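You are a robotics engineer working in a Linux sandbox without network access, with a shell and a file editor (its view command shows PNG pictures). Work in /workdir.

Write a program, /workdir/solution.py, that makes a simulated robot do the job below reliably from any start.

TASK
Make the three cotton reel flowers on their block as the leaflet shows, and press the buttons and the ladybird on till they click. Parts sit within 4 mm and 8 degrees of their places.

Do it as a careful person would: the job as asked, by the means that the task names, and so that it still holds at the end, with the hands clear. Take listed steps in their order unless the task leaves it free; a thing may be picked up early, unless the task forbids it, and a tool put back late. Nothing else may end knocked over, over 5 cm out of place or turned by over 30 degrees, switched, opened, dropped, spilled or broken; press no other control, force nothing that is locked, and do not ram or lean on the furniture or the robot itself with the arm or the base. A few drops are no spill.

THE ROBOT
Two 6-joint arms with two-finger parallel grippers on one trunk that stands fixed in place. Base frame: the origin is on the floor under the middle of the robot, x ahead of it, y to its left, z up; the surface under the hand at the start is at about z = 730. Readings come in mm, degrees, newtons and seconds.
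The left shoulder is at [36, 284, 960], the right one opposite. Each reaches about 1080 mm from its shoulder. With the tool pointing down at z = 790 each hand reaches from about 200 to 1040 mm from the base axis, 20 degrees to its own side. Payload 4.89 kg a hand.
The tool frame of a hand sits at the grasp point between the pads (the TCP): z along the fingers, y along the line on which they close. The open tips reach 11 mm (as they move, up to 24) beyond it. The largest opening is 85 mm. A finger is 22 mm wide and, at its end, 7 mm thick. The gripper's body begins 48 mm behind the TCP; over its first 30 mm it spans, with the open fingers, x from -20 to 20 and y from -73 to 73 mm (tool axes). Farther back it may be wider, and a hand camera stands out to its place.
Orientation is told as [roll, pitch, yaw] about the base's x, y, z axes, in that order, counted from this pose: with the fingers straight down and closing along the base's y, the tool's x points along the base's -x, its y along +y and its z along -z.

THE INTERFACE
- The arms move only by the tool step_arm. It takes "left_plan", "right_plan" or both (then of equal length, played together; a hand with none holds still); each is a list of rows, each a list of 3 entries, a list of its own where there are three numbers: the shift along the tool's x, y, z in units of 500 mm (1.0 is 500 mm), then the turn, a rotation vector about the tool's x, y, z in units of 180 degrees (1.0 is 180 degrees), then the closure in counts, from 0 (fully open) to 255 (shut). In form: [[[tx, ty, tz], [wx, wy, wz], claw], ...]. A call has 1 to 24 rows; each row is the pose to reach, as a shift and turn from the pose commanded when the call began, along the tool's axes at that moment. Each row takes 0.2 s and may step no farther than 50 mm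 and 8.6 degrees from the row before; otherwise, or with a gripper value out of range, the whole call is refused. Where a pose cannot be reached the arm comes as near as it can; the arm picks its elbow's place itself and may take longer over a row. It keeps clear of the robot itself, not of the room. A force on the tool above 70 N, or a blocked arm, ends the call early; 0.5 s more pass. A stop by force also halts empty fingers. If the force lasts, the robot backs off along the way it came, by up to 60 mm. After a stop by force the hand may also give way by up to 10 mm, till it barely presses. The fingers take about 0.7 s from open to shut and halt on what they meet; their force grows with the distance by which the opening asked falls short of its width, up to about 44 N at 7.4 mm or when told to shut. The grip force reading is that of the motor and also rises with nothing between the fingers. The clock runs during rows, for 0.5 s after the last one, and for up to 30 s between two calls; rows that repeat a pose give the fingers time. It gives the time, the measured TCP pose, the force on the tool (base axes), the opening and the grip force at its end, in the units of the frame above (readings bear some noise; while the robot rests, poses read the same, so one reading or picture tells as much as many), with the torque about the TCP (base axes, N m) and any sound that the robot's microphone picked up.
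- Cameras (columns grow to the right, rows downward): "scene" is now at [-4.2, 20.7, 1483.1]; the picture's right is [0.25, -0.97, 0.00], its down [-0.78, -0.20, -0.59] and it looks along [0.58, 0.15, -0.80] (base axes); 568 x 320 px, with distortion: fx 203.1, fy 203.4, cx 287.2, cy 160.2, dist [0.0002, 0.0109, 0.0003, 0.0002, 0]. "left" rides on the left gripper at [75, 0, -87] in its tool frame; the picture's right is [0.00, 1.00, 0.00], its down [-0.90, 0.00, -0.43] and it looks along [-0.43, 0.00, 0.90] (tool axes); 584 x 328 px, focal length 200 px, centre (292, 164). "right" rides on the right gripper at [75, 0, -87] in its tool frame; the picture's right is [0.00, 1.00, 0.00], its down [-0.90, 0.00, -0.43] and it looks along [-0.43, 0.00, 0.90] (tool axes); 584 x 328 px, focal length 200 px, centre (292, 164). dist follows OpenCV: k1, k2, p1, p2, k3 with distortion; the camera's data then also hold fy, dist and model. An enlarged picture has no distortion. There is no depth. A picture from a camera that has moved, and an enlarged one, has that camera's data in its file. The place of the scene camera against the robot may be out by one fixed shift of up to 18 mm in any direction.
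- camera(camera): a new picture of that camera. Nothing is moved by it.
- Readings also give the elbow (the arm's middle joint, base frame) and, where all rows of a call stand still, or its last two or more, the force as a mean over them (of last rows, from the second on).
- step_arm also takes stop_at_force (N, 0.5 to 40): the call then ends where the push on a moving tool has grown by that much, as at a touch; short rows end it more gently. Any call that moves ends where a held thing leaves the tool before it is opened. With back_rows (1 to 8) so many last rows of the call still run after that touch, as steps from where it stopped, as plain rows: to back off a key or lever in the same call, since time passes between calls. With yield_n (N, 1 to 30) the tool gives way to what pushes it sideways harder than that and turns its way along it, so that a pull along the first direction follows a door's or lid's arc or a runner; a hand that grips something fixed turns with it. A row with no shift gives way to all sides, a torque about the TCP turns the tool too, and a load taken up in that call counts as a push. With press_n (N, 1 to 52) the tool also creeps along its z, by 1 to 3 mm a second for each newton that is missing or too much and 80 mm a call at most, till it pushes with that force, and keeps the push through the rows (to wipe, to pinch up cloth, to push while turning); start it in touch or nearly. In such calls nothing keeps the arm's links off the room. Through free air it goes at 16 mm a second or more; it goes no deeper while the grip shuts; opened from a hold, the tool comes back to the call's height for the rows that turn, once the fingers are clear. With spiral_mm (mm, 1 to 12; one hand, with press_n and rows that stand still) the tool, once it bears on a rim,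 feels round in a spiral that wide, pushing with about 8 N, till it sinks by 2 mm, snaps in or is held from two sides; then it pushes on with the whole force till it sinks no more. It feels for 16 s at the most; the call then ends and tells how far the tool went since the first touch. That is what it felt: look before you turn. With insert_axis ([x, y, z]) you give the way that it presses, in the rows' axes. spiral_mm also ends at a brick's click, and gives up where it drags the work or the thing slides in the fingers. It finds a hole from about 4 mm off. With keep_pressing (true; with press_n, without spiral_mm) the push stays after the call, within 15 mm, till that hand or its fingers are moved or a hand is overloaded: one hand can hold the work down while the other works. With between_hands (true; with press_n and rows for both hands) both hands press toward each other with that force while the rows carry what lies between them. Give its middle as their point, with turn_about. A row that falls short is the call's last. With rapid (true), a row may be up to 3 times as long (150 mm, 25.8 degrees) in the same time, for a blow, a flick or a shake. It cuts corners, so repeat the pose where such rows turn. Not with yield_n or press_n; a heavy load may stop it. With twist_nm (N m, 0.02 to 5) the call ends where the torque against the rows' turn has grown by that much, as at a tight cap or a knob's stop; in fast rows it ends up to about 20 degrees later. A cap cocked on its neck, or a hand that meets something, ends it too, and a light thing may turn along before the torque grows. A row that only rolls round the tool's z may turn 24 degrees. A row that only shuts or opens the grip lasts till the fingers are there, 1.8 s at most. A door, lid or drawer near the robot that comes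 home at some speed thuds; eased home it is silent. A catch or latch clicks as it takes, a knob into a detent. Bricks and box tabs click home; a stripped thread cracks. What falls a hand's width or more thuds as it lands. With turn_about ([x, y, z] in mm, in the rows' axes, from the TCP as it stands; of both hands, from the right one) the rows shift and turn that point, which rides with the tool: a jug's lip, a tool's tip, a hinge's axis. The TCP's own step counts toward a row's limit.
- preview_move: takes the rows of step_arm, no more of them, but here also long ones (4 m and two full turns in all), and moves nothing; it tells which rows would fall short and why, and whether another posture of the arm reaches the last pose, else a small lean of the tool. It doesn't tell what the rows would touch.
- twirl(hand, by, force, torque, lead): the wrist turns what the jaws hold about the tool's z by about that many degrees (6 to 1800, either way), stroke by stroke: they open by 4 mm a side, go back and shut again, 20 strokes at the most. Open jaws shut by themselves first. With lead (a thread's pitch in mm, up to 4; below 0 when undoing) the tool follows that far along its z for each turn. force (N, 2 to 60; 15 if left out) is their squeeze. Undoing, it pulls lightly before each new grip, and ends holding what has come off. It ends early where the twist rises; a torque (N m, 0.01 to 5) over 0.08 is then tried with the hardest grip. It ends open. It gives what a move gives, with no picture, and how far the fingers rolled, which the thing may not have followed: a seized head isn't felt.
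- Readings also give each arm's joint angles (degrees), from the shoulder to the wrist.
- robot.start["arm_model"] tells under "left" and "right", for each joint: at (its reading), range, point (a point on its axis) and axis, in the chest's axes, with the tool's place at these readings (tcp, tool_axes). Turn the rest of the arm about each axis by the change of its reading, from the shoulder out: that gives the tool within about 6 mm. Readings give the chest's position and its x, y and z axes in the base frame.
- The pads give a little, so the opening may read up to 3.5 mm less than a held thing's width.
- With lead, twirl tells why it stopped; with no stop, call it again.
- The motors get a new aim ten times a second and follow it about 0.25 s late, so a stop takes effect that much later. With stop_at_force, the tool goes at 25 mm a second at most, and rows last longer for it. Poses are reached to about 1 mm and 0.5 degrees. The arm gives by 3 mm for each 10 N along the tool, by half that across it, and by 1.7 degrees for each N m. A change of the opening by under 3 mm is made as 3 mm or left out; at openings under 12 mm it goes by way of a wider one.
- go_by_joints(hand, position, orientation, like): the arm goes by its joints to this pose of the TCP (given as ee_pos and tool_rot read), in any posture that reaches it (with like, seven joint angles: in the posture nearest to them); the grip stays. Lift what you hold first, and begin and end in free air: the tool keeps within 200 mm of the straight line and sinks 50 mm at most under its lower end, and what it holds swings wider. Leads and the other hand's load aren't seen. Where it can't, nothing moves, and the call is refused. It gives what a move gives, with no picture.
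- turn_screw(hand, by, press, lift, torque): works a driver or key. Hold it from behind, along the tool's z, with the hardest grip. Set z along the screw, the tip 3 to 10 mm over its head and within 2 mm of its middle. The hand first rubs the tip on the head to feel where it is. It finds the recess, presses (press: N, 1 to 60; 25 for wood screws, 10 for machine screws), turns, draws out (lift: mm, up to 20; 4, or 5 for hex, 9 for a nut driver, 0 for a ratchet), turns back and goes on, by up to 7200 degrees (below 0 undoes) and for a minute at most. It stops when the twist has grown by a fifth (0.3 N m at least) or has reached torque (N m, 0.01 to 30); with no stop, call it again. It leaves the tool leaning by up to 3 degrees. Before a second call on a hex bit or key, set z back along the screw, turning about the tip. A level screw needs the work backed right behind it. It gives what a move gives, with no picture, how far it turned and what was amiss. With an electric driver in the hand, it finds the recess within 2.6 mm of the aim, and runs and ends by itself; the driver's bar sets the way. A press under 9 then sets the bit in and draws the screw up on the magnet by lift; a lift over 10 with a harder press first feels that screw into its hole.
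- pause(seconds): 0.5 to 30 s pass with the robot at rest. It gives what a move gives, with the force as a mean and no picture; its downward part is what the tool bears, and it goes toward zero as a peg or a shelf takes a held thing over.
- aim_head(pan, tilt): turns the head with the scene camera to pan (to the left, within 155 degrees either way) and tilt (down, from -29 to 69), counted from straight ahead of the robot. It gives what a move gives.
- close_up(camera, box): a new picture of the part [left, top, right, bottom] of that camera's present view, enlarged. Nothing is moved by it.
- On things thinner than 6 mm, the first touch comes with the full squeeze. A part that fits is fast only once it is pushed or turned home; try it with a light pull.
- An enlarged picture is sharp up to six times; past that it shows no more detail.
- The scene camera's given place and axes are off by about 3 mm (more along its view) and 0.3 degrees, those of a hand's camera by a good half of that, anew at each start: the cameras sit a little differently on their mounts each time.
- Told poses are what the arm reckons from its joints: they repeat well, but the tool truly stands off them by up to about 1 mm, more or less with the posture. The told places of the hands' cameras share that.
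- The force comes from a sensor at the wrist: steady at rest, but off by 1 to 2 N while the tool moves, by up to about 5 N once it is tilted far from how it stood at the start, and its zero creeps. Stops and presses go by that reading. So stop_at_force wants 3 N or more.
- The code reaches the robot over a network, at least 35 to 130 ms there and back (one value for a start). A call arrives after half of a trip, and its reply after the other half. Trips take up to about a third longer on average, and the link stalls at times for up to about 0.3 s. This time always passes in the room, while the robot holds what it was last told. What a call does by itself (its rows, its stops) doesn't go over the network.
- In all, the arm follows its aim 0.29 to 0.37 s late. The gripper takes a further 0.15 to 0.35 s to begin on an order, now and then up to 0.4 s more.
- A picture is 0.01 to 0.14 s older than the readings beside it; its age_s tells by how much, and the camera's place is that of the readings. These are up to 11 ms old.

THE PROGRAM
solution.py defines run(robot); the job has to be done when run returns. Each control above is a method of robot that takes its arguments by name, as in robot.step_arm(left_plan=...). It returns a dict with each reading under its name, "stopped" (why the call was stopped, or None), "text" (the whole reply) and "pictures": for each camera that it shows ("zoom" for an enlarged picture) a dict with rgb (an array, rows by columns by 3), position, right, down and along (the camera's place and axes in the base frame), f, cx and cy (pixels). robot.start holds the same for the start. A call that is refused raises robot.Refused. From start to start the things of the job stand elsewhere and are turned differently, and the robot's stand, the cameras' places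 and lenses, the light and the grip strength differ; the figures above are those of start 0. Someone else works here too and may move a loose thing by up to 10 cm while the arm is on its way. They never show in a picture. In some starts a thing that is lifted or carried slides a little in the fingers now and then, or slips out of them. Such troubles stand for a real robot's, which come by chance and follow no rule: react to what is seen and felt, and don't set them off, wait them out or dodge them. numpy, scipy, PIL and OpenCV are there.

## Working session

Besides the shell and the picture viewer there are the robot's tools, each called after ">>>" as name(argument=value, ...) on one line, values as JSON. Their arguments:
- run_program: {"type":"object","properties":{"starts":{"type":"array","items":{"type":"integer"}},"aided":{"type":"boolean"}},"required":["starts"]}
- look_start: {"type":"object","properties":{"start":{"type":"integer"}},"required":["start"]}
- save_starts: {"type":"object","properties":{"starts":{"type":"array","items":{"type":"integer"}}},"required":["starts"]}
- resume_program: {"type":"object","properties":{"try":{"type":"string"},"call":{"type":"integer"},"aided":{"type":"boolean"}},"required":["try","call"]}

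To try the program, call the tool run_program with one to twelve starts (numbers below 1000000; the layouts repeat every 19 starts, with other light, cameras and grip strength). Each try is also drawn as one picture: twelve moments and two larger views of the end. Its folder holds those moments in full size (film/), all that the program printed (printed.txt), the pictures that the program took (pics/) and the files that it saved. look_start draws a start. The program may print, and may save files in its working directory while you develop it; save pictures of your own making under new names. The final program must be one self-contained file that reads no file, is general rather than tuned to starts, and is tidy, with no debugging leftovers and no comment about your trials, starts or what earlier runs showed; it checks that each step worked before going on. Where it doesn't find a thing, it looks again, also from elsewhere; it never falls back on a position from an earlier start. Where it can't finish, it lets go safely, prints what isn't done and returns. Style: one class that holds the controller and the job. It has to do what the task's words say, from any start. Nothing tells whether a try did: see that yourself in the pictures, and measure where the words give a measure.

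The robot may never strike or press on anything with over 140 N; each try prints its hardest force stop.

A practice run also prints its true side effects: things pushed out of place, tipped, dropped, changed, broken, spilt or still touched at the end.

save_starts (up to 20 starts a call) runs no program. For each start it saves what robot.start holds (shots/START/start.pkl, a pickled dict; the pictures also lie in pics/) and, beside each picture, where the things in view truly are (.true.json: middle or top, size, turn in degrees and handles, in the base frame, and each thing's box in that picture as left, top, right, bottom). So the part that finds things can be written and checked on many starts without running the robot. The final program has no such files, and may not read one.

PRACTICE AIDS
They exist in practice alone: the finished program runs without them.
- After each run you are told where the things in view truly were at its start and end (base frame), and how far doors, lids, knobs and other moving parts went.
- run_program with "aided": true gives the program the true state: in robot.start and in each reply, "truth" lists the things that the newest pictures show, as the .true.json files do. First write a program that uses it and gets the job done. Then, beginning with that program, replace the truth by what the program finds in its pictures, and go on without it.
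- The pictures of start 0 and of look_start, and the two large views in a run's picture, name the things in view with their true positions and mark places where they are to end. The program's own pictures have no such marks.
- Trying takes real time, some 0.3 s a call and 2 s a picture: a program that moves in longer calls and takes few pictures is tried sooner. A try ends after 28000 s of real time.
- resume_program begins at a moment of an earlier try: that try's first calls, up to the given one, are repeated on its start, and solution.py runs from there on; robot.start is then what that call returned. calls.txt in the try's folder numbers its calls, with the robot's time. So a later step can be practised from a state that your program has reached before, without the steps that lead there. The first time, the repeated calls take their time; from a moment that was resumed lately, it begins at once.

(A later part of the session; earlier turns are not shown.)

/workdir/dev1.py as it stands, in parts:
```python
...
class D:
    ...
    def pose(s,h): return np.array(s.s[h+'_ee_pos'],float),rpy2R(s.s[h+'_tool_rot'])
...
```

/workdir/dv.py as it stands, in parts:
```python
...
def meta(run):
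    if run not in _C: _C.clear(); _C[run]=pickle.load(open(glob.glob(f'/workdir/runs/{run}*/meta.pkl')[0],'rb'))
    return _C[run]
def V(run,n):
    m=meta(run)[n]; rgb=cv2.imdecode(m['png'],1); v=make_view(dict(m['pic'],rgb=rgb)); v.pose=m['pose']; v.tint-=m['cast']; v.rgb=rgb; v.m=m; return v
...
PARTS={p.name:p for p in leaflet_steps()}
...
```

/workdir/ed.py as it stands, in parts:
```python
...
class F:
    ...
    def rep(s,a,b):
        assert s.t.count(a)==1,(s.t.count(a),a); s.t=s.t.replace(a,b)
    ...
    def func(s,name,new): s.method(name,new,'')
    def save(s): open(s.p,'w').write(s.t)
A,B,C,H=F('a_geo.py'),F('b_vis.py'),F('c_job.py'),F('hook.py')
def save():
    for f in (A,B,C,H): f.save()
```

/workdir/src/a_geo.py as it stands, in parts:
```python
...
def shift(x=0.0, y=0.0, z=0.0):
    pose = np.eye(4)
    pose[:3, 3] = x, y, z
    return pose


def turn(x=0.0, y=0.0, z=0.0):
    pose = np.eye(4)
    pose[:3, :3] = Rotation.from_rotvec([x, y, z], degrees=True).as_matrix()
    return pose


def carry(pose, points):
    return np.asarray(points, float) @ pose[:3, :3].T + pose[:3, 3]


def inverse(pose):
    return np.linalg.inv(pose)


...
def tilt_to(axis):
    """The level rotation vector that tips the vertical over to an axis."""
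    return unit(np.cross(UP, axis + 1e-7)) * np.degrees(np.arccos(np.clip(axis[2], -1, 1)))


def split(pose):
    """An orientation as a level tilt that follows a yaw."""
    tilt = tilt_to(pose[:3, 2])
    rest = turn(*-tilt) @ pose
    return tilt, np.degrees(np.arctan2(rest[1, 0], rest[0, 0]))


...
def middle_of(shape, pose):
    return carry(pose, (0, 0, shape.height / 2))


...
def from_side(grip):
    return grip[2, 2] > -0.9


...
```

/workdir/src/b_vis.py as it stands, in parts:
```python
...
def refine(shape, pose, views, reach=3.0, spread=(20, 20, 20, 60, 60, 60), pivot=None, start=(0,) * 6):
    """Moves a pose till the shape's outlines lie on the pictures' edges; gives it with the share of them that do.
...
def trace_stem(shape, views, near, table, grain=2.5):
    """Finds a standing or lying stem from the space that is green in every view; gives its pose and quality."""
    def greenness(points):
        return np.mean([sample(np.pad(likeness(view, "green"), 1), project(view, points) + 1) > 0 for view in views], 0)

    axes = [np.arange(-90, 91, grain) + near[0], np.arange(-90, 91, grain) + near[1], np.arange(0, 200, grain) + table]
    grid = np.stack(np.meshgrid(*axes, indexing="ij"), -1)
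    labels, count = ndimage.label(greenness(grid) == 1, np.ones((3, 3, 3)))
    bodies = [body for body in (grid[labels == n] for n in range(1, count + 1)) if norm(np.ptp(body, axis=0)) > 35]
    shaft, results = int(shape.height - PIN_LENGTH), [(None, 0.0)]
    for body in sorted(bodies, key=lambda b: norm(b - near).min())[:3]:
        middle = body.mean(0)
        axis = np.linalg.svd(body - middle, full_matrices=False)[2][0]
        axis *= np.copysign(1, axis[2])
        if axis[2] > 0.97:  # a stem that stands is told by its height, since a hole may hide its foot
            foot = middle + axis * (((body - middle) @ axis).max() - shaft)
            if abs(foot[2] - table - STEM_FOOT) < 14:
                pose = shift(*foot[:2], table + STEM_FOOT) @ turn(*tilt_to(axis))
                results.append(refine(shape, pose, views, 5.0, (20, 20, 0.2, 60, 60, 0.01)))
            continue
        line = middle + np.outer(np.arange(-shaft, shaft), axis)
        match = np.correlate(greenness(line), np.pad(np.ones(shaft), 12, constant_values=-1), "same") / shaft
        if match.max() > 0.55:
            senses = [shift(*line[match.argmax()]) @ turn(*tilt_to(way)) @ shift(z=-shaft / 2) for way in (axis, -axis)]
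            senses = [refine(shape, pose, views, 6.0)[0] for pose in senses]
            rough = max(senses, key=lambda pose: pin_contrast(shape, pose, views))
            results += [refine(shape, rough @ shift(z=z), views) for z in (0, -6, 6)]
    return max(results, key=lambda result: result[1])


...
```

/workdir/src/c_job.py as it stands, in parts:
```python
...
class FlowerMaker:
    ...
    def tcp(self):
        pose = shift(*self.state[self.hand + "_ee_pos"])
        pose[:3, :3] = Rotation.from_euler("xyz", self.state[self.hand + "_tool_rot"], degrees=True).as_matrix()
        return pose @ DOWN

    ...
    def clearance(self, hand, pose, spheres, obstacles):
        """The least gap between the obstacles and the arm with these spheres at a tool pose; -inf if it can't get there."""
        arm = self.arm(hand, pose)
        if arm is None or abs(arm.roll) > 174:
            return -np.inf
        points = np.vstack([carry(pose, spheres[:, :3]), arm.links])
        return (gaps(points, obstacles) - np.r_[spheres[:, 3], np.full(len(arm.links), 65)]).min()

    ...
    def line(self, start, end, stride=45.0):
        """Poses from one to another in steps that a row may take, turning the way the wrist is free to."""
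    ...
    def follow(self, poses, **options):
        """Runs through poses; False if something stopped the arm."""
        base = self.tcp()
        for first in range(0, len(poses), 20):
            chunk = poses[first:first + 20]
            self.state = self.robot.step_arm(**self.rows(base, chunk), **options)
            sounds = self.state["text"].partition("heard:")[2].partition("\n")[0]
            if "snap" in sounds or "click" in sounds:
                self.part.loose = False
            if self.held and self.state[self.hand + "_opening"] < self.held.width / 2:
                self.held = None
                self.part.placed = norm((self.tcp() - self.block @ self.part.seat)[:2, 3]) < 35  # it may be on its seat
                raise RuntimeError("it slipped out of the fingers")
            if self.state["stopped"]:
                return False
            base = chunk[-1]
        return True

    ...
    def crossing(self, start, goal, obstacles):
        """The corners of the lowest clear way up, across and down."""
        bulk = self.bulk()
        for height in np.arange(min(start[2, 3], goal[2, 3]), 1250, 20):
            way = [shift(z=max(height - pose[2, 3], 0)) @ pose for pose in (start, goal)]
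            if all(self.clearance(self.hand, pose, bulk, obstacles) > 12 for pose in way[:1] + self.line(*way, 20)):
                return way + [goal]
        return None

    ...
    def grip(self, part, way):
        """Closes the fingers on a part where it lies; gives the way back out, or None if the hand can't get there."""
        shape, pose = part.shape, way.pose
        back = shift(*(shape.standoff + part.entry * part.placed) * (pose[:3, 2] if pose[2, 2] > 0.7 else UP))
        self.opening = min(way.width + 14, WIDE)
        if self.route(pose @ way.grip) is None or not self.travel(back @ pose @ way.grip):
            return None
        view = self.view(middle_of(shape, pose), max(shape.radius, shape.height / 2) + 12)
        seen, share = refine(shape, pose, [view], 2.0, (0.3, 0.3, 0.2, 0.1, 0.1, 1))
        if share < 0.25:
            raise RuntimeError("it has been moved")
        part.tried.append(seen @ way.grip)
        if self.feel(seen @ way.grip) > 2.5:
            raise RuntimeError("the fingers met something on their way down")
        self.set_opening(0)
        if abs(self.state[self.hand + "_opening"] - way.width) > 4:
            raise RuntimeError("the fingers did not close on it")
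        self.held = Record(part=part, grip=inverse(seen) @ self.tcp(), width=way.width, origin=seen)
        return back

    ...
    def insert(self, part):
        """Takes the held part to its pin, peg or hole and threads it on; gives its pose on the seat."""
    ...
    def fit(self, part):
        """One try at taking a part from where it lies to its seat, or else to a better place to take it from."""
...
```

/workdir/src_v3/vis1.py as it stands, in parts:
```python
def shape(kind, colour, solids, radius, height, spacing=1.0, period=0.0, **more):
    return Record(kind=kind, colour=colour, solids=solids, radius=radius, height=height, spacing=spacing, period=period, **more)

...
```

```bash
cd /workdir && cat src/hook.py && cat build.sh ed.py lg.sh && cat dv.py
```

```text
# ======== dev hook
import pickle, time, traceback, functools, sys
np.set_printoptions(suppress=True, precision=1, linewidth=250)
LOG = open('log.txt', 'w'); META = []; DEPTH = [0]; TRUTH = {}; NCALL = [0]; STACK=[]; CARRIED = set()
def log(*a): print('  ' * DEPTH[0] + ' '.join(map(str, a)), file=LOG, flush=True)
def fmt(x):
    if isinstance(x, np.ndarray) and x.shape == (4, 4):
        q = x @ DOWN if x[2, 2] < -0.2 else x
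        t, y = split(q); return '<%s %s t%.1f y%.1f>' % ('T' if q is not x else 'P', x[:3, 3], norm(t), y)
    if isinstance(x, Record):
        return getattr(x, 'name', None) or getattr(x, 'kind', None) or ('view' if hasattr(x, 'light') else fmt(x.pose @ x.grip) if hasattr(x, 'grip') else 'rec')
    if isinstance(x, tuple): return '(' + ' '.join(map(fmt, x)) + ')'
    if isinstance(x, list): return '[%d]' % len(x)
    if isinstance(x, (float, np.floating)): return '%.2f' % x
    return str(x)
class Spy:
    def __init__(s, r): s.r = r; s.start = r.start; s.Refused = r.Refused
    def __getattr__(s, n):
        f = getattr(s.r, n)
        def g(**k):
            NCALL[0] += 1
            try:
                o = sabotage(s, k) if n == 'step_arm' else None
                o = o or f(**k)
            except s.r.Refused as e: log('REFUSED', n, e); raise
            if n == 'preview_move' and 'fall short' in o['text']: log('PREVIEW', o['text'][:200])
            if n == 'step_arm':
                h = list(k)[0][:-5]; extra = [l for l in o['text'].split('\n') if l.startswith('heard') or 'reach' in l or 'leant' in l or 'first touch' in l]
                if o['stopped'] or extra or 'press_n' in k: log('#%d' % NCALL[0], {a: b for a, b in k.items() if 'plan' not in a}, o[h + '_ee_pos'], 'F', o[h + '_contact_force'], 'op', o[h + '_opening'], (o['stopped'] or '')[:90], extra)
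            if n in ('camera', 'close_up'):
                s.last = (list(o['pictures'].values())[0], o.get('truth', []))
                for t in o.get('truth', []):
                    key = t['name']; c = np.array(t['centre'], float)
                    if 'button' in key: continue
                    if key in TRUTH and norm(TRUTH[key] - c) > 6 and not (M[0].held and M[0].held.part.shape.kind in key) and key not in CARRIED: log('!! MOVED', key, TRUTH[key], c, t['tilt'])
                    TRUTH[key] = c
                    if M[0].held and M[0].held.part.shape.kind in key and (M[0].held.part.name.split()[0] in key): CARRIED.add(key)
                    else: CARRIED.discard(key)
                h = M[0].held
                if h:
                    P = M[0].tcp() @ inverse(h.grip); m = carry(P, (0, -1.4 * (h.part.shape.kind == 'ladybird'), h.part.shape.height / 2)); t = near_truth(h.part.shape, m)
                    if t and (norm(m - t['centre']) > 1.6 or abs(t['tilt'] - norm(split(P)[0])) > 2.5): log('!! SLID', h.part.name, 'tool frame', (t['centre'] - m) @ M[0].tcp()[:3, :3], 'tilt', t['tilt'], '%.0f' % norm(split(P)[0]), 'pic', len(META))
            return o
        return g
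M = [None]
SAB = dict(kinds=(), only=None, times=1); DROPS = {}; RNG = [None]
def sabotage(s, k):
    m = M[0]; h = m.held
    if not h or h.part.shape.kind not in SAB['kinds'] or 'find_mouth' not in STACK or DROPS.get(h.part.name, 0) >= SAB['times']: return None
    if RNG[0] is None: RNG[0] = np.random.default_rng(int(abs(sum(s.start['left_ee_pos'])) * 10) + SAB.get('seed', 0))
    key = m.hand + '_plan'; rows = k[key]
    if len(rows) < 4 or RNG[0].random() > 0.6: return None
    DROPS[h.part.name] = DROPS.get(h.part.name, 0) + 1
    at = int(RNG[0].integers(0, max(len(rows) - 3, 1))); claw = max(round(255 * (1 - (h.width + 10) / 85)), 0)
    plan = [[a, b, claw if i >= at else c] for i, (a, b, c) in enumerate(rows[:at + 4])]
    s.r.step_arm(**{key: plan}); o = s.r.step_arm(**{key: [[[0, 0, 0], [0, 0, 0], 255]] * 4}); NCALL[0] += 1
    log('!! SABOTAGE', h.part.name, 'row', at, 'of', len(rows), o[m.hand + '_ee_pos'])
    return dict(o, stopped='sabotage')
def traced(owner, name, quiet=False):
    f = getattr(owner, name) if owner else globals()[name]
    def g(*a, **k):
        b = a[1:] if owner else a
        if not quiet: log('>', name, *map(fmt, b), '#%d' % NCALL[0], M[0].hand); DEPTH[0] += 1
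        STACK.append(name)
        try: o = f(*a, **k)
        finally:
            STACK.pop()
            if not quiet: DEPTH[0] -= 1
        if quiet: log('-', name, *map(fmt, b[:3]), '=', fmt(o))
        elif o is not None: log('  =', fmt(o))
        return o
    if owner: setattr(owner, name, g)
    else: globals()[name] = g
def near_truth(shape, p):
    T = [t for t in M[0].robot.last[1] if shape.kind in t['name'] and (shape.colour in t['name'] or shape.kind == 'ladybird')]
    if not T: return None
    return min(T, key=lambda t: norm(np.array(t['centre']) - p))
def versus(shape, pose):
    if pose is None: return ''
    m = carry(pose, (0, -1.4 * (shape.kind == 'ladybird'), shape.height / 2)); t = near_truth(shape, m)
    if not t: return ''
    return 'err %s tilt %.1f/%d yaw %.1f' % (m - t['centre'], norm(split(pose)[0]), t['tilt'], wrap(split(pose)[1] - t['yaw'], shape.period) if shape.period else 0)
_view = FlowerMaker.view
def view(self, point=None, half=None, camera=None):
    v = _view(self, point, half, camera); pic, truth = self.robot.last
    v.n = len(META)
    META.append(dict(n=v.n, call=NCALL[0], stack=list(STACK), cam=camera or self.hand, png=cv2.imencode('.png', pic['rgb'])[1], pic={k: x for k, x in pic.items() if k != 'rgb'}, pose=v.pose.copy(), cast=self.casts.get(camera or self.hand, 0), truth=truth, tcp=self.tcp(), point=point,
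                     held=self.held and (self.held.part.name, self.held.grip.copy()), block=self.block, opening=self.state[self.hand + '_opening']))
    return v
FlowerMaker.view = view
_refine = refine
def refine(shape, pose, views, *a, **k):
    o = _refine(shape, pose, views, *a, **k)
    if STACK[-1] not in ('search', 'trace_stem', 'fit_held'):
        d = inverse(pose) @ o[0]
        log('~ refine', shape.kind, [v.n for v in views], 'by', middle_of(shape, o[0]) - middle_of(shape, pose), rotvec(d), 'share %.2f' % o[1], versus(shape, o[0]))
    return o
for n in 'prepare survey calibrate fit locate examine pick insert find_mouth lower press_home let_go set_down recover check_grip inspect measure trim check tamp settle track_block roll'.split():
    if hasattr(FlowerMaker, n): traced(FlowerMaker, n)
for n in 'find_block feel align_scene rollings'.split(): traced(FlowerMaker, n, True)
for n in 'search trace_stem'.split(): traced(None, n, True)
_fit_held = fit_held
def fit_held(shape, pose, grip, view):
    STACK.append('fit_held'); o = _fit_held(shape, pose, grip, view); STACK.pop()
    log('~ held', shape.kind, view.n, 'by', middle_of(shape, o[0]) - middle_of(shape, pose), rotvec(inverse(pose) @ o[0]), 'share %.2f' % o[1], versus(shape, o[0]))
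    return o
_travel = FlowerMaker.travel
def travel(self, goal):
    o = _travel(self, goal)
    if not o: log('NO ROUTE', fmt(goal))
    return o
FlowerMaker.travel = travel
_survey = FlowerMaker.survey
def survey(self, view=None):
    o = _survey(self, view)
    log('  block', fmt(self.block), 'leaflet', fmt(self.leaflet), 'shift', self.scene_shift, 'table %.1f' % self.table)
    log('  things', ' '.join('%s%s%d' % (t.colour[:2], t.middle.round().astype(int)[:2], t.length if t.colour == 'green' else t.area) for t in self.things))
    return o
FlowerMaker.survey = survey
def run(robot):
    for cam in ('scene', 'left', 'right'):
        if cam not in robot.start.setdefault('pictures', {}): robot.start['pictures'][cam] = robot.camera(camera=cam)['pictures'][cam]; NCALL[0] += 1
    M[0] = FlowerMaker(Spy(robot)); t0 = time.time()
    if SAB['only']: M[0].parts = [p for p in M[0].parts if p.shape.kind in SAB['only']]
    try: M[0].build()
    except Exception: log(traceback.format_exc()); print(traceback.format_exc()[-400:])
    finally:
        pickle.dump(META, open('meta.pkl', 'wb')); log('END calls', NCALL[0], 'pics', len(META), 'clock', M[0].state['clock'], 'real %.0f' % (time.time() - t0))
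#!/bin/bash
cd /workdir; cat src/a_geo.py src/b_vis.py src/c_job.py > main.py
if [ "$1" = final ]; then cp main.py solution.py; else cat main.py src/hook.py > solution.py; [ -n "$1" ] && echo "SAB.update($1)" >> solution.py; fi
python3 -m py_compile solution.py && wc -l solution.py
import re
class F:
    def __init__(s,p): s.p='/workdir/src/'+p; s.t=open(s.p).read()
    def rep(s,a,b):
        assert s.t.count(a)==1,(s.t.count(a),a); s.t=s.t.replace(a,b)
    def method(s,name,new,ind='    '):
        m=re.search(r'^%sdef %s\(.*?(?=^%sdef |^%s# ---|^\S|\Z)'%(ind,name,ind,ind),s.t,re.S|re.M) if ind else re.search(r'^def %s\(.*?(?=^def |^# ---|^class |^[A-Z]|\Z)'%name,s.t,re.S|re.M)
        assert m,name
        tail=re.search(r'\n*\Z',m[0])[0]
        s.t=s.t[:m.start()]+(new.strip('\n')+tail if new else '')+s.t[m.end():]
    def func(s,name,new): s.method(name,new,'')
    def save(s): open(s.p,'w').write(s.t)
A,B,C,H=F('a_geo.py'),F('b_vis.py'),F('c_job.py'),F('hook.py')
def save():
    for f in (A,B,C,H): f.save()
#!/bin/bash
# lg.sh run pattern nth lines
awk -v p="$2" -v n="${3:-1}" '$0~p{c++} c>=n' runs/$1/log.txt | grep -v "^ *= \|block <P\|things\|> survey" | cut -c1-${5:-175} | head -${4:-40}
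import pickle,glob,sys,time
exec(open('/workdir/main.py').read())
np.set_printoptions(suppress=True,precision=2,linewidth=200)
_C={}
def meta(run):
    if run not in _C: _C.clear(); _C[run]=pickle.load(open(glob.glob(f'/workdir/runs/{run}*/meta.pkl')[0],'rb'))
    return _C[run]
def V(run,n):
    m=meta(run)[n]; rgb=cv2.imdecode(m['png'],1); v=make_view(dict(m['pic'],rgb=rgb)); v.pose=m['pose']; v.tint-=m['cast']; v.rgb=rgb; v.m=m; return v
def bright(im): return cv2.convertScaleAbs(im,alpha=min(2.5,120/max(np.median(im),1)))
def plain(v,w=420):
    im=np.zeros((328,584,3),np.uint8); a=v.rgb[:328,:584,::-1]; im[:a.shape[0],:a.shape[1]]=a
    im=cv2.resize(im,(w,w*328//584),interpolation=cv2.INTER_AREA); cv2.putText(im,str(v.m['n']),(3,14),0,.5,(0,255,255)); return im
def overlay(shape,pose,view,half=None,size=300,reach=.6):
    e=find_edges(shape,pose,view,reach); P=middle_of(shape,pose); c=project(view,P)
    r=(half or max(shape.radius,shape.height/2)*1.5)*view.focal/depth_of(view,P); k=size/2/r
    im=bright(cv2.warpAffine(view.rgb[...,::-1].copy(),np.array([[k,0,size/2-k*c[0]],[0,k,size/2-k*c[1]]]),(size,size),flags=cv2.INTER_CUBIC))
    if e:
        for p,w,m in zip(project(view,carry(pose,e.points)),e.weight,edge_misses([e],pose)):
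            cv2.circle(im,tuple(np.round(((p-c)*k+size/2)*16).astype(int)),16,(0,255,0) if w>.5 and abs(m)<.45 else (255,0,0) if w<=.5 else (0,0,255),-1,shift=4)
    return im
def sheet(ims,cols,name='/workdir/pics/m.png'):
    ims=list(ims)
    while len(ims)%cols: ims.append(ims[0]*0)
    cv2.imwrite(name,np.vstack([np.hstack(ims[i:i+cols]) for i in range(0,len(ims),cols)]))
PARTS={p.name:p for p in leaflet_steps()}
def truth_pose(v,key,shape,near=None):
    T=[t for t in v.m['truth'] if key in t['name']]; t=min(T,key=lambda t:norm(np.array(t['centre'])-(v.m['point'] if near is None else near)))
    return shift(*t['centre'])@turn(z=t['yaw'])@shift(z=-shape.height/2),t
if __name__=='__main__' and len(sys.argv)>2:
    ns=[int(x) for x in sys.argv[2:]]; sheet([plain(V(sys.argv[1],n)) for n in ns],min(3,len(ns)))
```

```bash
cd /workdir && ls runs | tail -20 && ./lg.sh 030_start6 "." 1 110 200; cat runs/030_start6/printed.txt | head -20
```

```text
024_start2
024_start3
024_start4
024_start5
024_start7
024_start8
024_start9
025_start0
025_start1
025_start13
025_start14
025_start15
025_start17
025_start18
025_start6
026_start15
027_start18
028_start15
029_start18
030_start6
> prepare #3 left
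  > calibrate right #9 right
  > calibrate left #29 right
  - align_scene = True
> fit short stem #61 left
  > locate short stem #61 left
    > examine stem [613.5 130.5 744.1] #61 left
      - trace_stem stem (view view view) [613.5 130.5 744.1] = (<P [617.2  76.5 734.9] t89.8 y22.4> 0.74)
  - rollings left short stem <P [617.2  76.5 734.9] t89.8 y22.4> = [42]
  > roll [4] #77 left
    - feel <T [608.5 134.5 757.3] t15.0 y-5.0> 1.50 4.00 = 1.58
    #84 {'press_n': 6, 'insert_axis': [np.float64(0.25881904510252074), np.float64(0.00337171035253709), np.float64(0.9659199415383855)]} [602.2, 135.3, 758.1] F [-0.8, 1.1, 3.9] op 0.0  []
    #91 {'stop_at_force': 4.0} [608.8, 134.9, 759.9] F [-0.3, 0.9, 0.3] op 0.0 stopped in row 7 (left hand): the force on the tool changed by as much as was asked; the c []
    - feel <T [608.5 134.5 758.2] t15.0 y-5.0> 1.50 4.00 = 1.78
    #92 {'press_n': 6, 'insert_axis': [np.float64(0.26050450864264835), np.float64(-0.0016850667691719785), np.float64(0.9654711603806898)]} [597.2, 135.9, 758.4] F [2.2, 0.1, 5.7] op 0.0  []
    #96 {'stop_at_force': 4.0} [608.5, 135.0, 761.5] F [-0.3, 0.2, 0.1] op 0.0 stopped in row 7 (left hand): the force on the tool changed by as much as was asked; the c []
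    - feel <T [608.5 134.5 759.9] t15.0 y-5.0> 1.50 4.00 = 1.64
    #97 {'press_n': 6, 'insert_axis': [np.float64(0.26050450864264835), np.float64(-0.0016850667691719785), np.float64(0.9654711603806898)]} [583.8, 137.0, 758.5] F [2.1, 1.1, 4.5] op 0.0  []
    #104 {'stop_at_force': 4.0} [600.6, 135.6, 762.7] F [-0.2, -0.2, 0.1] op 0.0 stopped in row 7 (left hand): the force on the tool changed by as much as was asked; the c []
    - feel <T [600.  135.3 761.2] t15.0 y-5.0> 1.50 4.00 = 1.67
    #105 {'press_n': 6, 'insert_axis': [np.float64(0.26050450864264835), np.float64(-0.0016850667691719785), np.float64(0.9654711603806898)]} [565.5, 138.6, 758.8] F [2.6, -0.5, 2.1] op 0.0  []
    - feel <T [565.3 138.4 785.6] t15.0 y-5.0> 5.00 10.00 = 1.00
    !! MOVED short green stem [479. 148. 799.] [473. 149. 799.] 0
    !! MOVED long green stem [623. 141. 734.] [593. 144. 734.] 90
> fit short stem #113 left
  > locate short stem #113 left
    > examine stem [588.  337.1 818.4] #113 left
      - trace_stem stem (view view view) [588.  337.1 818.4] = (None 0.00)
    > examine stem [584.8 150.7 744.1] #128 left
      - trace_stem stem (view view view) [584.8 150.7 744.1] = (<P [586.6  78.5 734. ] t90.1 y-66.0> 0.61)
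  > pick short stem <T [592.  140.  758.5] t18.1 y-95.0> #144 left
    ~ refine stem [49] by [-0.  0. -0.] [ 0. -0. -0.] share 0.81 err [-1.5 -8.7 -0.2] tilt 90.1/90 yaw 0.0
    - feel <T [591.9 140.  758.5] t18.1 y-95.0> = 0.31
    - feel <T [592.2 140.2 828.6] t18.1 y-95.4> 5.00 15.00 = 0.55
  > insert short stem #152 left
    > find_mouth short stem #152 left
      !! SLID short stem tool frame [ 8.4  1.3 -3. ] tilt 108 72 pic 50
      !! SLID short stem tool frame [ 8.4  1.3 -3. ] tilt 108 72 pic 51
      !! SLID short stem tool frame [ 8.2  0.8 -3.3] tilt 156 72 pic 52
      !! SLID short stem tool frame [ 8.2  0.8 -3.3] tilt 156 72 pic 53
      > track_block (view view) #162 left
        - find_block (view view) = False
        !! SLID short stem tool frame [ 7.9  1.2 -3. ] tilt 156 72 pic 54
        - find_block (view view) 12.00 = True
    > check_grip #168 left
      !! SLID short stem tool frame [-44.8   0.5  14.1] tilt 2 1 pic 55
      ~ held stem 55 by [-0.4 -0.2 -0. ] [-0. -0. -0.] share 0.17 err [-0.4 -0.4 46.9] tilt 0.7/2 yaw 0.0
> recover #169 left
  > set_down [1] #169 left
    #172 {} [542.4, 134.1, 864.9] F [-0.9, 0.3, -1.2] op 0.0 stopped in row 10 (left hand): the held thing left the tool; the commanded pose is now the []
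> recover #172 left
  - feel <T [542.4 134.4 904.9] t25.3 y-80.7> 5.00 10.00 = 0.24
    !! MOVED long green stem [455. 195. 803.] [514. 272. 742.] 90
> fit short stem #180 left
  > locate short stem #180 left
    > examine stem [521.5 265.9 744.1] #180 left
      - trace_stem stem (view view view) [521.5 265.9 744.1] = (<P [588.9 237.2 742.5] t90.0 y45.7> 0.61)
  > pick short stem <T [533.  262.4 765.7] t18.0 y-24.3> #197 left
    ~ refine stem [67] by [ 0.   0.1 -0. ] [-0.  0. -0.] share 0.83 err [ 22.9 -11.4   0.5] tilt 90.0/90 yaw 0.0
    - feel <T [533.  262.4 765.7] t18.0 y-24.3> = 0.61
    - feel <T [532.7 262.3 835.1] t18.1 y-24.5> 5.00 15.00 = 0.67
  > insert short stem #205 left
    > find_mouth short stem #205 left
      !! SLID short stem tool frame [23.8  0.8 -7. ] tilt 72 72 pic 68
      !! SLID short stem tool frame [23.8  0.8 -7. ] tilt 72 72 pic 69
      !! MOVED flower block [469.  69. 751.] [446.   1. 751.] 0
      !! SLID short stem tool frame [ 19.3   1.4 -15.2] tilt 45 72 pic 70
      !! SLID short stem tool frame [ 19.3   1.4 -15.2] tilt 45 72 pic 71
      > track_block (view view) #215 left
        - find_block (view view) = False
        !! SLID short stem tool frame [ 18.9   1.2 -15.9] tilt 45 72 pic 72
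        - find_block (view view) 12.00 = False
      !! SLID short stem tool frame [ 18.9   1.6 -14.7] tilt 45 72 pic 73
      !! SLID short stem tool frame [ 18.9   1.6 -15.7] tilt 45 72 pic 74
      !! SLID short stem tool frame [ 19.1   0.5 -15.1] tilt 45 72 pic 75
      !! SLID short stem tool frame [ 19.1   0.5 -15.1] tilt 45 72 pic 76
      > track_block (view view) #227 left
        - find_block (view view) = True
    #231 {'stop_at_force': 15} [451.7, 66.0, 854.0] F [-2.2, 0.5, -2.4] op 8.0 stopped in row 2 (left hand): the force on the tool changed by as much as was asked; the c []
> recover #231 left
  > set_down [1] #231 left
    #239 {'stop_at_force': 5.0} [532.3, 262.3, 764.8] F [0.0, -0.4, 0.5] op 8.0 stopped in row 15 (left hand): the force on the tool changed by as much as was asked; the  []
    - feel <T [532.7 262.4 742.4] t18.4 y-24.7> 3.00 = 22.43
    > let_go 70 #239 left
      - feel <T [532.3 262.2 834.9] t18.4 y-24.7> 5.00 10.00 = 1.05
    !! MOVED long green stem [403.   6. 828.] [513. 272. 742.] 90
> fit short stem #247 left
  > locate short stem #247 left
    > examine stem [521.  265.7 744.1] #247 left
      - trace_stem stem (view view view) [521.  265.7 744.1] = (<P [581.9 239.1 743. ] t90.4 y-24.4> 0.65)
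  > pick short stem <T [526.1 264.7 765.8] t18.4 y-24.7> #264 left
    ~ refine stem [88] by [ 0.   0.1 -0. ] [-0.  0.  0.] share 0.79 err [17.1 -9.1  0.6] tilt 90.4/90 yaw 0.0
    - feel <T [526.1 264.8 765.8] t18.4 y-24.7> = 0.39
    - feel <T [526.4 264.8 836. ] t18.5 y-24.9> 5.00 15.00 = 0.77
  > insert short stem #272 left
    > find_mouth short stem #272 left
      !! SLID short stem tool frame [18.2  0.9 -5.8] tilt 71 72 pic 89
      !! SLID short stem tool frame [18.2  0.9 -5.8] tilt 71 72 pic 90
      !! MOVED flower block [446.   1. 751.] [412. -47. 751.] 0
      !! MOVED pink tin flower [ 633. -281.  743.] [ 650. -296.  742.] 21
      !! MOVED purple tin flower [ 366. -237.  744.] [ 375. -287.  744.] 0
      !! MOVED orange tin flower [ 575. -181.  744.] [ 575. -205.  744.] 0
      !! MOVED wooden ladybird [ 553. -120.  742.] [ 550. -126.  737.] 0
      !! MOVED petal board [ 490. -230.  734.] [ 498. -267.  734.] 0
      !! SLID short stem tool frame [16.2  1.6 -8.1] tilt 57 72 pic 91
      !! SLID short stem tool frame [16.2  1.6 -8.1] tilt 57 72 pic 92
      > track_block (view view) #282 left
        - find_block (view view) = False
        !! SLID short stem tool frame [16.4  1.5 -8.3] tilt 57 72 pic 93
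        - find_block (view view) 12.00 = False
short stem: it sits askew in the fingers
getting clear: it slipped out of the fingers
short stem: the arm was held up on its way
short stem: the arm was held up on its way
short stem: the fingers did not close on it
short stem: the arm was held up on its way
long stem: it was not found
long stem: it was not found
long stem: it was not found
long stem: it was not found
long stem: it was not found
long stem: it was not found
long stem: it was not found
long stem: it was not found
long stem: it was not found
long stem: it was not found
long stem: it was not found
long stem: it was not found
Not done: long stem, medium stem
```

```bash
cd /workdir && for r in runs/023* runs/024*; do grep -h "SLID" $r/log.txt | grep -v "tilt 1[78][0-9] " | awk -v r=$(basename $r) '{k=$3" "$4; if(k!=last) print r, $0; last=k}' | sed 's/  */ /g' | cut -c1-130; done; grep -h -A1 "SLID" runs/024_start9/log.txt | grep -i "reel" | sed 's/  */ /g' | cut -c1-150 | head -20
```

```text
024_start10 !! SLID medium stem tool frame [ 0.7 0.8 -1.3] tilt 0 0 pic 77
024_start11 !! SLID ladybird tool frame [ 2.9 -0.9 -0.1] tilt 0 0 pic 31
024_start11 !! SLID orange reel tool frame [ 0.2 -0.9 1.4] tilt 0 0 pic 131
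024_start12 !! SLID long stem tool frame [-0.8 1.4 -0.7] tilt 0 0 pic 63
024_start12 !! SLID orange flower tool frame [-0.7 1.3 -1. ] tilt 0 0 pic 175
024_start13 !! SLID ladybird tool frame [-2.3 0.1 -0.1] tilt 1 0 pic 32
024_start13 !! SLID short stem tool frame [ 0.8 0. -1.4] tilt 0 0 pic 48
024_start13 !! SLID long stem tool frame [1.5 0.2 1.2] tilt 1 1 pic 66
024_start13 !! SLID medium stem tool frame [ 0.6 -0.6 -2.2] tilt 69 72 pic 146
024_start16 !! SLID ladybird tool frame [-0.2 -2.7 0. ] tilt 2 0 pic 31
024_start16 !! SLID orange reel tool frame [-0.8 -0. 1.6] tilt 0 0 pic 129
024_start16 !! SLID pink flower tool frame [ 0.8 -0.4 -1.5] tilt 12 12 pic 142
024_start16 !! SLID button on the orange flower tool frame [-0.1 2. 0.1] tilt 0 0 pic 243
024_start2 !! SLID short stem tool frame [ 0.6 -0.9 -1.5] tilt 0 0 pic 49
024_start3 !! SLID orange flower tool frame [ 1.3 -1. -0. ] tilt 0 0 pic 158
024_start4 !! SLID ladybird tool frame [-0. -0.3 -0. ] tilt 13 0 pic 32
024_start4 !! SLID long stem tool frame [-1.1 0. -1.4] tilt 0 0 pic 65
024_start4 !! SLID orange flower tool frame [-1.7 1.1 -0.1] tilt 0 0 pic 165
024_start4 !! SLID button on the pink flower tool frame [-0.3 1.6 0.8] tilt 0 0 pic 182
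024_start5 !! SLID ladybird tool frame [ 0. 1.7 -0.4] tilt 1 0 pic 32
024_start5 !! SLID long stem tool frame [ 0.5 -0.9 -1.3] tilt 0 0 pic 62
024_start5 !! SLID medium stem tool frame [-0.3 -0.6 -1.5] tilt 0 0 pic 74
024_start5 !! SLID pink reel tool frame [-1.9 0.4 -0.6] tilt 3 0 pic 106
024_start5 !! SLID orange flower tool frame [-0.2 2.1 0.1] tilt 1 0 pic 185
024_start5 !! SLID button on the pink flower tool frame [-0.1 0.5 -3.2] tilt 1 0 pic 196
024_start7 !! SLID short stem tool frame [-0.4 0.5 -1.8] tilt 0 0 pic 70
024_start8 !! SLID short stem tool frame [ 0.6 -0.2 -1.6] tilt 0 0 pic 47
024_start8 !! SLID long stem tool frame [ 0.4 0.9 -1.4] tilt 0 0 pic 60
024_start8 !! SLID medium stem tool frame [-0.2 0.7 -1.5] tilt 0 0 pic 73
024_start9 !! SLID pink reel tool frame [-17.3 -1. 11.1] tilt 2 0 pic 94
024_start9 !! SLID orange flower tool frame [ 0.2 1.7 -0.3] tilt 0 0 pic 204
 !! SLID pink reel tool frame [-17.3 -1. 11.1] tilt 2 0 pic 94
 !! SLID pink reel tool frame [-17.3 -1. 11.1] tilt 2 0 pic 95
 !! SLID pink reel tool frame [-16.8 -0.8 11.5] tilt 2 0 pic 96
 !! SLID pink reel tool frame [-16.8 -0.8 11.5] tilt 2 0 pic 97
 !! SLID pink reel tool frame [-17.4 -0.4 10.9] tilt 2 0 pic 98
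 ~ held reel 98 by [-0.4 -0.3 0.1] [-0.1 -0. 0. ] share 0.24 err [-0. -0.3 20.6] tilt 0.2/2 yaw 0.0grep: runs/023_start14/log.txt: No such file or directory
```

```bash
cd /workdir && ./lg.sh 024_start9 "> fit pink reel" 1 48 190; python3 dv.py 024_start9 93 94 98
```

```text
> fit pink reel #305 left
  > locate pink reel #305 left
    > examine reel [498.7 560.6 752.1] #305 left
      - search reel [3] [498.7 560.6 752.1] = (<P [502.8 563.9 738.7] t0.2 y9.1> 0.81)
      ~ refine reel [86, 87, 88] by [-0.  0. -0.] [ 0.   0.  -1.9] share 0.92 err [-0.1 -0.1  0.7] tilt 0.0/0 yaw 0.0
  > pick pink reel <T [505.7 555.4 771.3] t58.0 y-71.6> #320 left
    ~ refine reel [93] by [ 0.3 -0.1 -0. ] [ 0. -0.  0.] share 0.90 err [ 0.2 -0.2  0.7] tilt 0.0/0 yaw 0.0
    - feel <T [506.  555.3 771.3] t58.0 y-71.6> = 0.60
    - feel <T [505.7 555.2 820.7] t58.0 y-71.6> 5.00 15.00 = 1.00
  > insert pink reel #328 left
    > find_mouth pink reel #328 left
      !! SLID pink reel tool frame [-17.3  -1.   11.1] tilt 2 0 pic 94
      !! SLID pink reel tool frame [-17.3  -1.   11.1] tilt 2 0 pic 95
      !! SLID pink reel tool frame [-16.8  -0.8  11.5] tilt 2 0 pic 96
      !! SLID pink reel tool frame [-16.8  -0.8  11.5] tilt 2 0 pic 97
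      - find_block [2] = True
      > inspect short stem [2] #337 left
        ~ refine stem [95, 97] by [ 0.   0.7 -0.5] [ 0.  -0.1  0. ] share 0.75 err [ 0.2  0.  -0.4] tilt 0.1/0 yaw 0.0
    > check_grip #341 left
      !! SLID pink reel tool frame [-17.4  -0.4  10.9] tilt 2 0 pic 98
      ~ held reel 98 by [-0.4 -0.3  0.1] [-0.1 -0.   0. ] share 0.24 err [-0.  -0.3 20.6] tilt 0.2/2 yaw 0.0
> recover #342 left
  > set_down [7] #342 left
    #347 {'stop_at_force': 15} [418.4, 310.5, 814.5] F [-0.2, 4.7, -0.6] op 0.0 stopped in row 3 (left hand): the held thing left the tool; the commanded pose is now the  []
> recover #347 left
  - feel <T [418.3 310.5 854.5] t57.9 y56.6> 5.00 10.00 = 0.46
> fit pink reel #355 left
  > locate pink reel #355 left
    > examine reel [ 580.8 -141.1  744.1] #367 left
      - search reel [3] [ 580.8 -141.1  744.1] = (<P [ 563.6 -160.2  739. ] t84.9 y74.3> 0.12)
    > examine reel [399.7 293.3 752.1] #397 left
      - search reel [3] [399.7 293.3 752.1] = (<P [400.5 279.7 730.4] t0.3 y5.2> 0.66)
      ~ refine reel [117, 118, 119] by [ 0. -0. -0.] [0.  0.  3.8] share 0.79 err [-0.3 -0.4  0.4] tilt 0.0/0 yaw 0.0
  > pick pink reel <T [407.2 285.7 762.9] t58.0 y42.8> #412 left
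    ~ refine reel [124] by [ 0.   0.2 -0. ] [ 0. -0.  0.] share 0.71 err [-0.3 -0.2  0.4] tilt 0.0/0 yaw 0.0
    - feel <T [407.3 285.9 762.9] t58.0 y42.8> = 0.68
    - feel <T [407.3 286.4 812.6] t57.9 y42.8> 5.00 15.00 = 0.33
  > insert pink reel #420 left
    > find_mouth pink reel #420 left
      - find_block [2] = True
      > inspect short stem [2] #430 left
        ~ refine stem [126, 128] by [ 0.1  0.5 -0.3] [ 0.  -0.1 -0. ] share 0.75 err [ 0.2 -0.5 -0.2] tilt 0.1/0 yaw 0.0
    > check_grip #434 left
      ~ held reel 129 by [ 0.4 -0.1 -0.2] [ 0.1 -0.   0. ] share 0.84 err [ 0.1 -0.1  0.3] tilt 0.1/0 yaw 0.0
    > lower pink reel <P [391.1 161.1 766.1] t0.0 y-116.7> [391.1 161.5 855.8] [0. 0. 0.] #435 left
      - feel <T [392.2 152.4 876.5] t58.0 y-83.1> 1.50 4.00 = 0.53
      - feel <T [392.5 151.5 856.3] t58.1 y-83.0> 3.00 = 0.40
  > settle pink reel <P [391.1 161.1 766.1] t0.0 y-116.7> #442 left
```

View /workdir/pics/m.png

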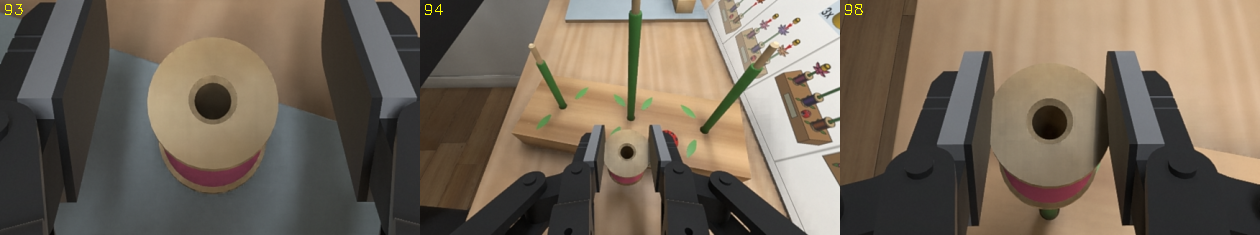

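```bash
cd /workdir && cp -r src src_v4 && grep -h "op [0-9]" runs/024*/log.txt | grep -o "op [0-9.]*" | sort | uniq -c | sort -k3 -n | awk '{printf "%s:%s ", $3, $1}'; cat > /tmp/e1.py <<'EOF'
import sys; sys.path.insert(0,'/workdir')
from ed import *
B.rep('''        match = np.correlate(greenness(line), np.pad(np.ones(shaft), 12, constant_values=-1), "same") / shaft
        if match.max() > 0.55:
            senses = [shift(*line[match.argmax()]) @ turn(*tilt_to(way)) @ shift(z=-shaft / 2) for way in (axis, -axis)]
''','''        green = greenness(line)
        match = np.correlate(green, np.pad(np.ones(shaft), 12, constant_values=-1), "same") / shaft
        if match.max() > 0.55 and (green == 1).sum() < shaft + 18:
            senses = [shift(*line[match.argmax()]) @ turn(*tilt_to(way)) @ shift(z=-shaft / 2) for way in (axis, -axis)]
''')
B.func('fit_held','''
def fit_held(shape, pose, grip, view):
    """The pose of a held part and its share. It may have turned between the pads or slid along its axis.
    A long slide, or a swing of a stem that is held from the side, is believed only if it suits clearly better."""
    pinch = np.clip(carry(grip, (0, 0, 22))[2], 0, shape.height)
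    pivot = pose @ turn(z=np.degrees(np.arctan2(-grip[0, 1], grip[1, 1]))) @ shift(z=pinch)
    swings = [(1, 0)] + [(8, angle) for angle in range(-24, 25, 4) if shape.kind == "stem" and from_side(grip)]
    fits = []
    for z, (play, swing), spin in itertools.product((0, 3.5, -3.5), swings, (0, 15, -15) if shape.period else (0,)):
        spread = shape.play[0], 1, shape.play[1], 0.4, play, 12 if shape.period else 0.01
        seen, share = refine(shape, pose, [view], 2.5, spread, pivot, (0, 0, z, 0, swing, spin))
        fits.append((seen, share - 0.1 * (play > 1)))
    for z in np.arange(-7, -30, -3.5) if shape.kind == "reel" else ():
        seen, share = refine(shape, shift(z=z) @ pose, [view], 2.5, (1, 1, 2, 0.4, 1, 0.01), shift(z=z) @ pivot)
        fits.append((seen, share - 0.15))
    return max(fits, key=lambda fit: fit[1])
''')
C.rep('''            if self.held and self.state[self.hand + "_opening"] < self.held.width / 2:''','''            if self.held and self.state[self.hand + "_opening"] < 0.7 * self.held.reading:''')
C.rep('''        if abs(self.state[self.hand + "_opening"] - way.width) > 4:
            raise RuntimeError("the fingers did not close on it")
        self.held = Record(part=part, grip=inverse(seen) @ self.tcp(), width=way.width, origin=seen)''','''        reading = self.state[self.hand + "_opening"]
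        if abs(reading - way.width) > 4:
            raise RuntimeError("the fingers did not close on it")
        self.held = Record(part=part, grip=inverse(seen) @ self.tcp(), width=way.width, reading=reading, origin=seen)''')
C.rep('''        """The corners of the lowest clear way up, across and down."""
        bulk = self.bulk()
        for height in np.arange(min(start[2, 3], goal[2, 3]), 1250, 20):
            way = [shift(z=max(height - pose[2, 3], 0)) @ pose for pose in (start, goal)]
            if all(self.clearance(self.hand, pose, bulk, obstacles) > 12 for pose in way[:1] + self.line(*way, 20)):
                return way + [goal]''','''        """The corners of the lowest clear way up, across and down. A held part gets room to slide down in the fingers."""
        bulk, sag = self.bulk(), shift(z=-15 if self.held else 0)
        for height in np.arange(min(start[2, 3], goal[2, 3]), 1250, 20):
            way = [shift(z=max(height - pose[2, 3], 0)) @ pose for pose in (start, goal)]
            if all(self.clearance(self.hand, sag @ pose, bulk, obstacles) > 12 for pose in way[:1] + self.line(*way, 20)):
                return way + [goal]''')
save()
EOF
python3 /tmp/e1.py && ./build.sh && cat > /tmp/t1.py <<'EOF'
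exec(open('/workdir/dv.py').read().split("if __name__")[0])
v=V('024_start9',98); name,grip=v.m['held']; p=PARTS[name]; pose=v.m['tcp']@inverse(grip)
s,sh=fit_held(p.shape,pose,grip,v); print(sh, middle_of(p.shape,s), [t['centre'] for t in v.m['truth'] if 'pink' in t['name'] and 'reel' in t['name']])
# no false long slides on ordinary reels
for run in ('024_start9','024_start2','024_start5','024_start11'):
    for m in meta(run):
        if m['stack'][-1]=='check_grip' and 'reel' in m['held'][0]:
            v=V(run,m['n']); name,grip=m['held']; p=PARTS[name]; pose=m['tcp']@inverse(grip); s,sh=fit_held(p.shape,pose,grip,v)
            print(run,m['n'],round(sh,2),middle_of(p.shape,s)-middle_of(p.shape,pose))
EOF
python3 /tmp/t1.py; cat t_ex.py
```

```text
0.0:30 8.0:14 8.1:17 12.1:1 15.2:1 15.9:1 16.0:2 16.1:1 21.6:27 21.7:8 22.0:10 22.1:11 23.6:1 23.9:2 24.0:4 28.1:4 30.4:5 30.8:4 31.2:6 31.3:3 31.5:3 31.6:3 31.7:2 31.9:2 32.0:3 39.2:1 1782 solution.py
0.6379959940910339 [390.95 162.52 872.12] [[391.0, 162.0, 873.0]]
024_start9 98 0.64 [ -0.47   0.56 -21.39]
024_start9 129 0.84 [ 0.41 -0.1  -0.18]
024_start9 144 0.87 [ 0.29 -0.1  -0.2 ]
024_start9 159 0.9 [ 0.13 -0.07 -0.35]
024_start2 90 0.95 [ 0.53  0.06 -0.23]
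024_start2 117 0.9 [-0.16 -0.14 -0.58]
024_start2 132 0.94 [-0.65 -0.27 -0.38]
024_start5 110 0.53 [ 0.65  1.12 -2.08]
024_start5 125 0.89 [-0.12 -0.44 -0.11]
024_start5 140 0.9 [-0.15  0.11  0.06]
024_start11 93 0.91 [ 0.22  0.15 -0.43]
024_start11 120 0.96 [-0.27 -0.34 -0.35]
024_start11 135 0.92 [-0.5   0.04 -0.37]
# offline: re-run examine fits on stored views
import sys; kinds=sys.argv[1].split(','); runs=sys.argv[2:]; sys.argv=sys.argv[:1]
exec(open('/workdir/dv.py').read())
import re
for run in runs:
    L=open(f'/workdir/runs/{run}/log.txt').read().split('\n'); M=meta(run); name=None; seen=set()
    for l in L:
        m=re.match(r'> fit (.*) #',l)
        if m: name=m[1]
        m=re.match(r' *> examine (\w+) \[(.*)\] #(\d+)',l)
        if not m or m[1] not in kinds: continue
        ns=[x['n'] for x in M if x['call']>int(m[3]) and x['stack'][-1]=='examine'][:3]
        if len(ns)<3 or ns[-1]-ns[0]>2: continue
        shape=PARTS[name].shape; views=[V(run,n) for n in ns]; near=np.array(m[2].split(),float)
        key=(name,tuple((near//25).astype(int)))
        if key in seen: continue
        seen.add(key)
        pose,q=trace_stem(shape,views,near,730.3) if m[1]=='stem' else search(shape,views,near)
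        T=[t for v in views for t in v.m['truth'] if shape.kind in t['name']]
        if pose is None or not T: print(run,name,ns,pose is not None,q); continue
        c=middle_of(shape,pose); t=min(T,key=lambda t:norm(c-t['centre']))
        ex=''
        if m[1]=='button': ex='hole %.2f'%hole_below(shape,pose,views)
        if m[1]=='stem' and pose[2,2]<.9: ex='pin %.2f other %.2f'%(pin_contrast(shape,pose,views),pin_contrast(shape,pose@shift(z=shape.height-19)@turn(y=180),views))
        print(run[4:],name[:12],'q %.2f'%q,(c-t['centre']).round(1),'tilt %.1f/%d'%(norm(split(pose)[0]),t['tilt']),ex,flush=True)
```

```bash
cd /workdir && timeout 570 python3 t_ex.py stem 025_start0 025_start1 025_start13 025_start17 030_start6 2>&1 | grep -v "tilt 0\.[0-9]/0\|tilt 1\.[0-9]/[01]" | cut -c1-130 | head -50
```

```text
start0 long stem q 0.91 [-0.2  0.2 -0.5] tilt 90.0/90 pin 0.49 other 0.07
start0 medium stem q 0.58 [ 0.  -0.2 -0.5] tilt 90.0/90 pin 0.89 other 0.10
start1 short stem q 0.83 [ 1.  -0.6  0.3] tilt 90.0/90 pin 0.62 other 0.02
start1 long stem q 0.58 [ 0.2 -1.2 -0.1] tilt 94.1/94 pin 0.57 other 0.16
start13 short stem q 0.76 [-0.3 -0.8  0.1] tilt 90.3/90 pin 0.48 other 0.07
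start13 short stem q 0.66 [ 0.1 -0.   0.2] tilt 90.2/90 pin 0.40 other 0.07
start17 short stem q 0.79 [-0.3  0.4 -1.4] tilt 89.7/90 pin 0.27 other 0.07
start17 medium stem q 0.84 [-0.2  1.  -0.1] tilt 90.0/90 pin 1.41 other 0.03
030_start6 short stem [24, 25, 26] False 0.0
030_start6 short stem [35, 36, 37] False 0.0
030_start6 short stem [42, 43, 44] False 0.0
030_start6 short stem [60, 61, 62] False 0.0
start6 short stem q 0.60 [ 22.9 -12.   -0. ] tilt 90.1/90 pin 2.10 other 0.04
030_start6 short stem [126, 127, 128] False 0.0
start6 short stem q 0.73 [-1.6 -0.   0.2] tilt 89.9/90 pin 0.73 other 0.06
030_start6 long stem [184, 185, 186] False 0.0
030_start6 long stem [229, 230, 231] False 0.0
```

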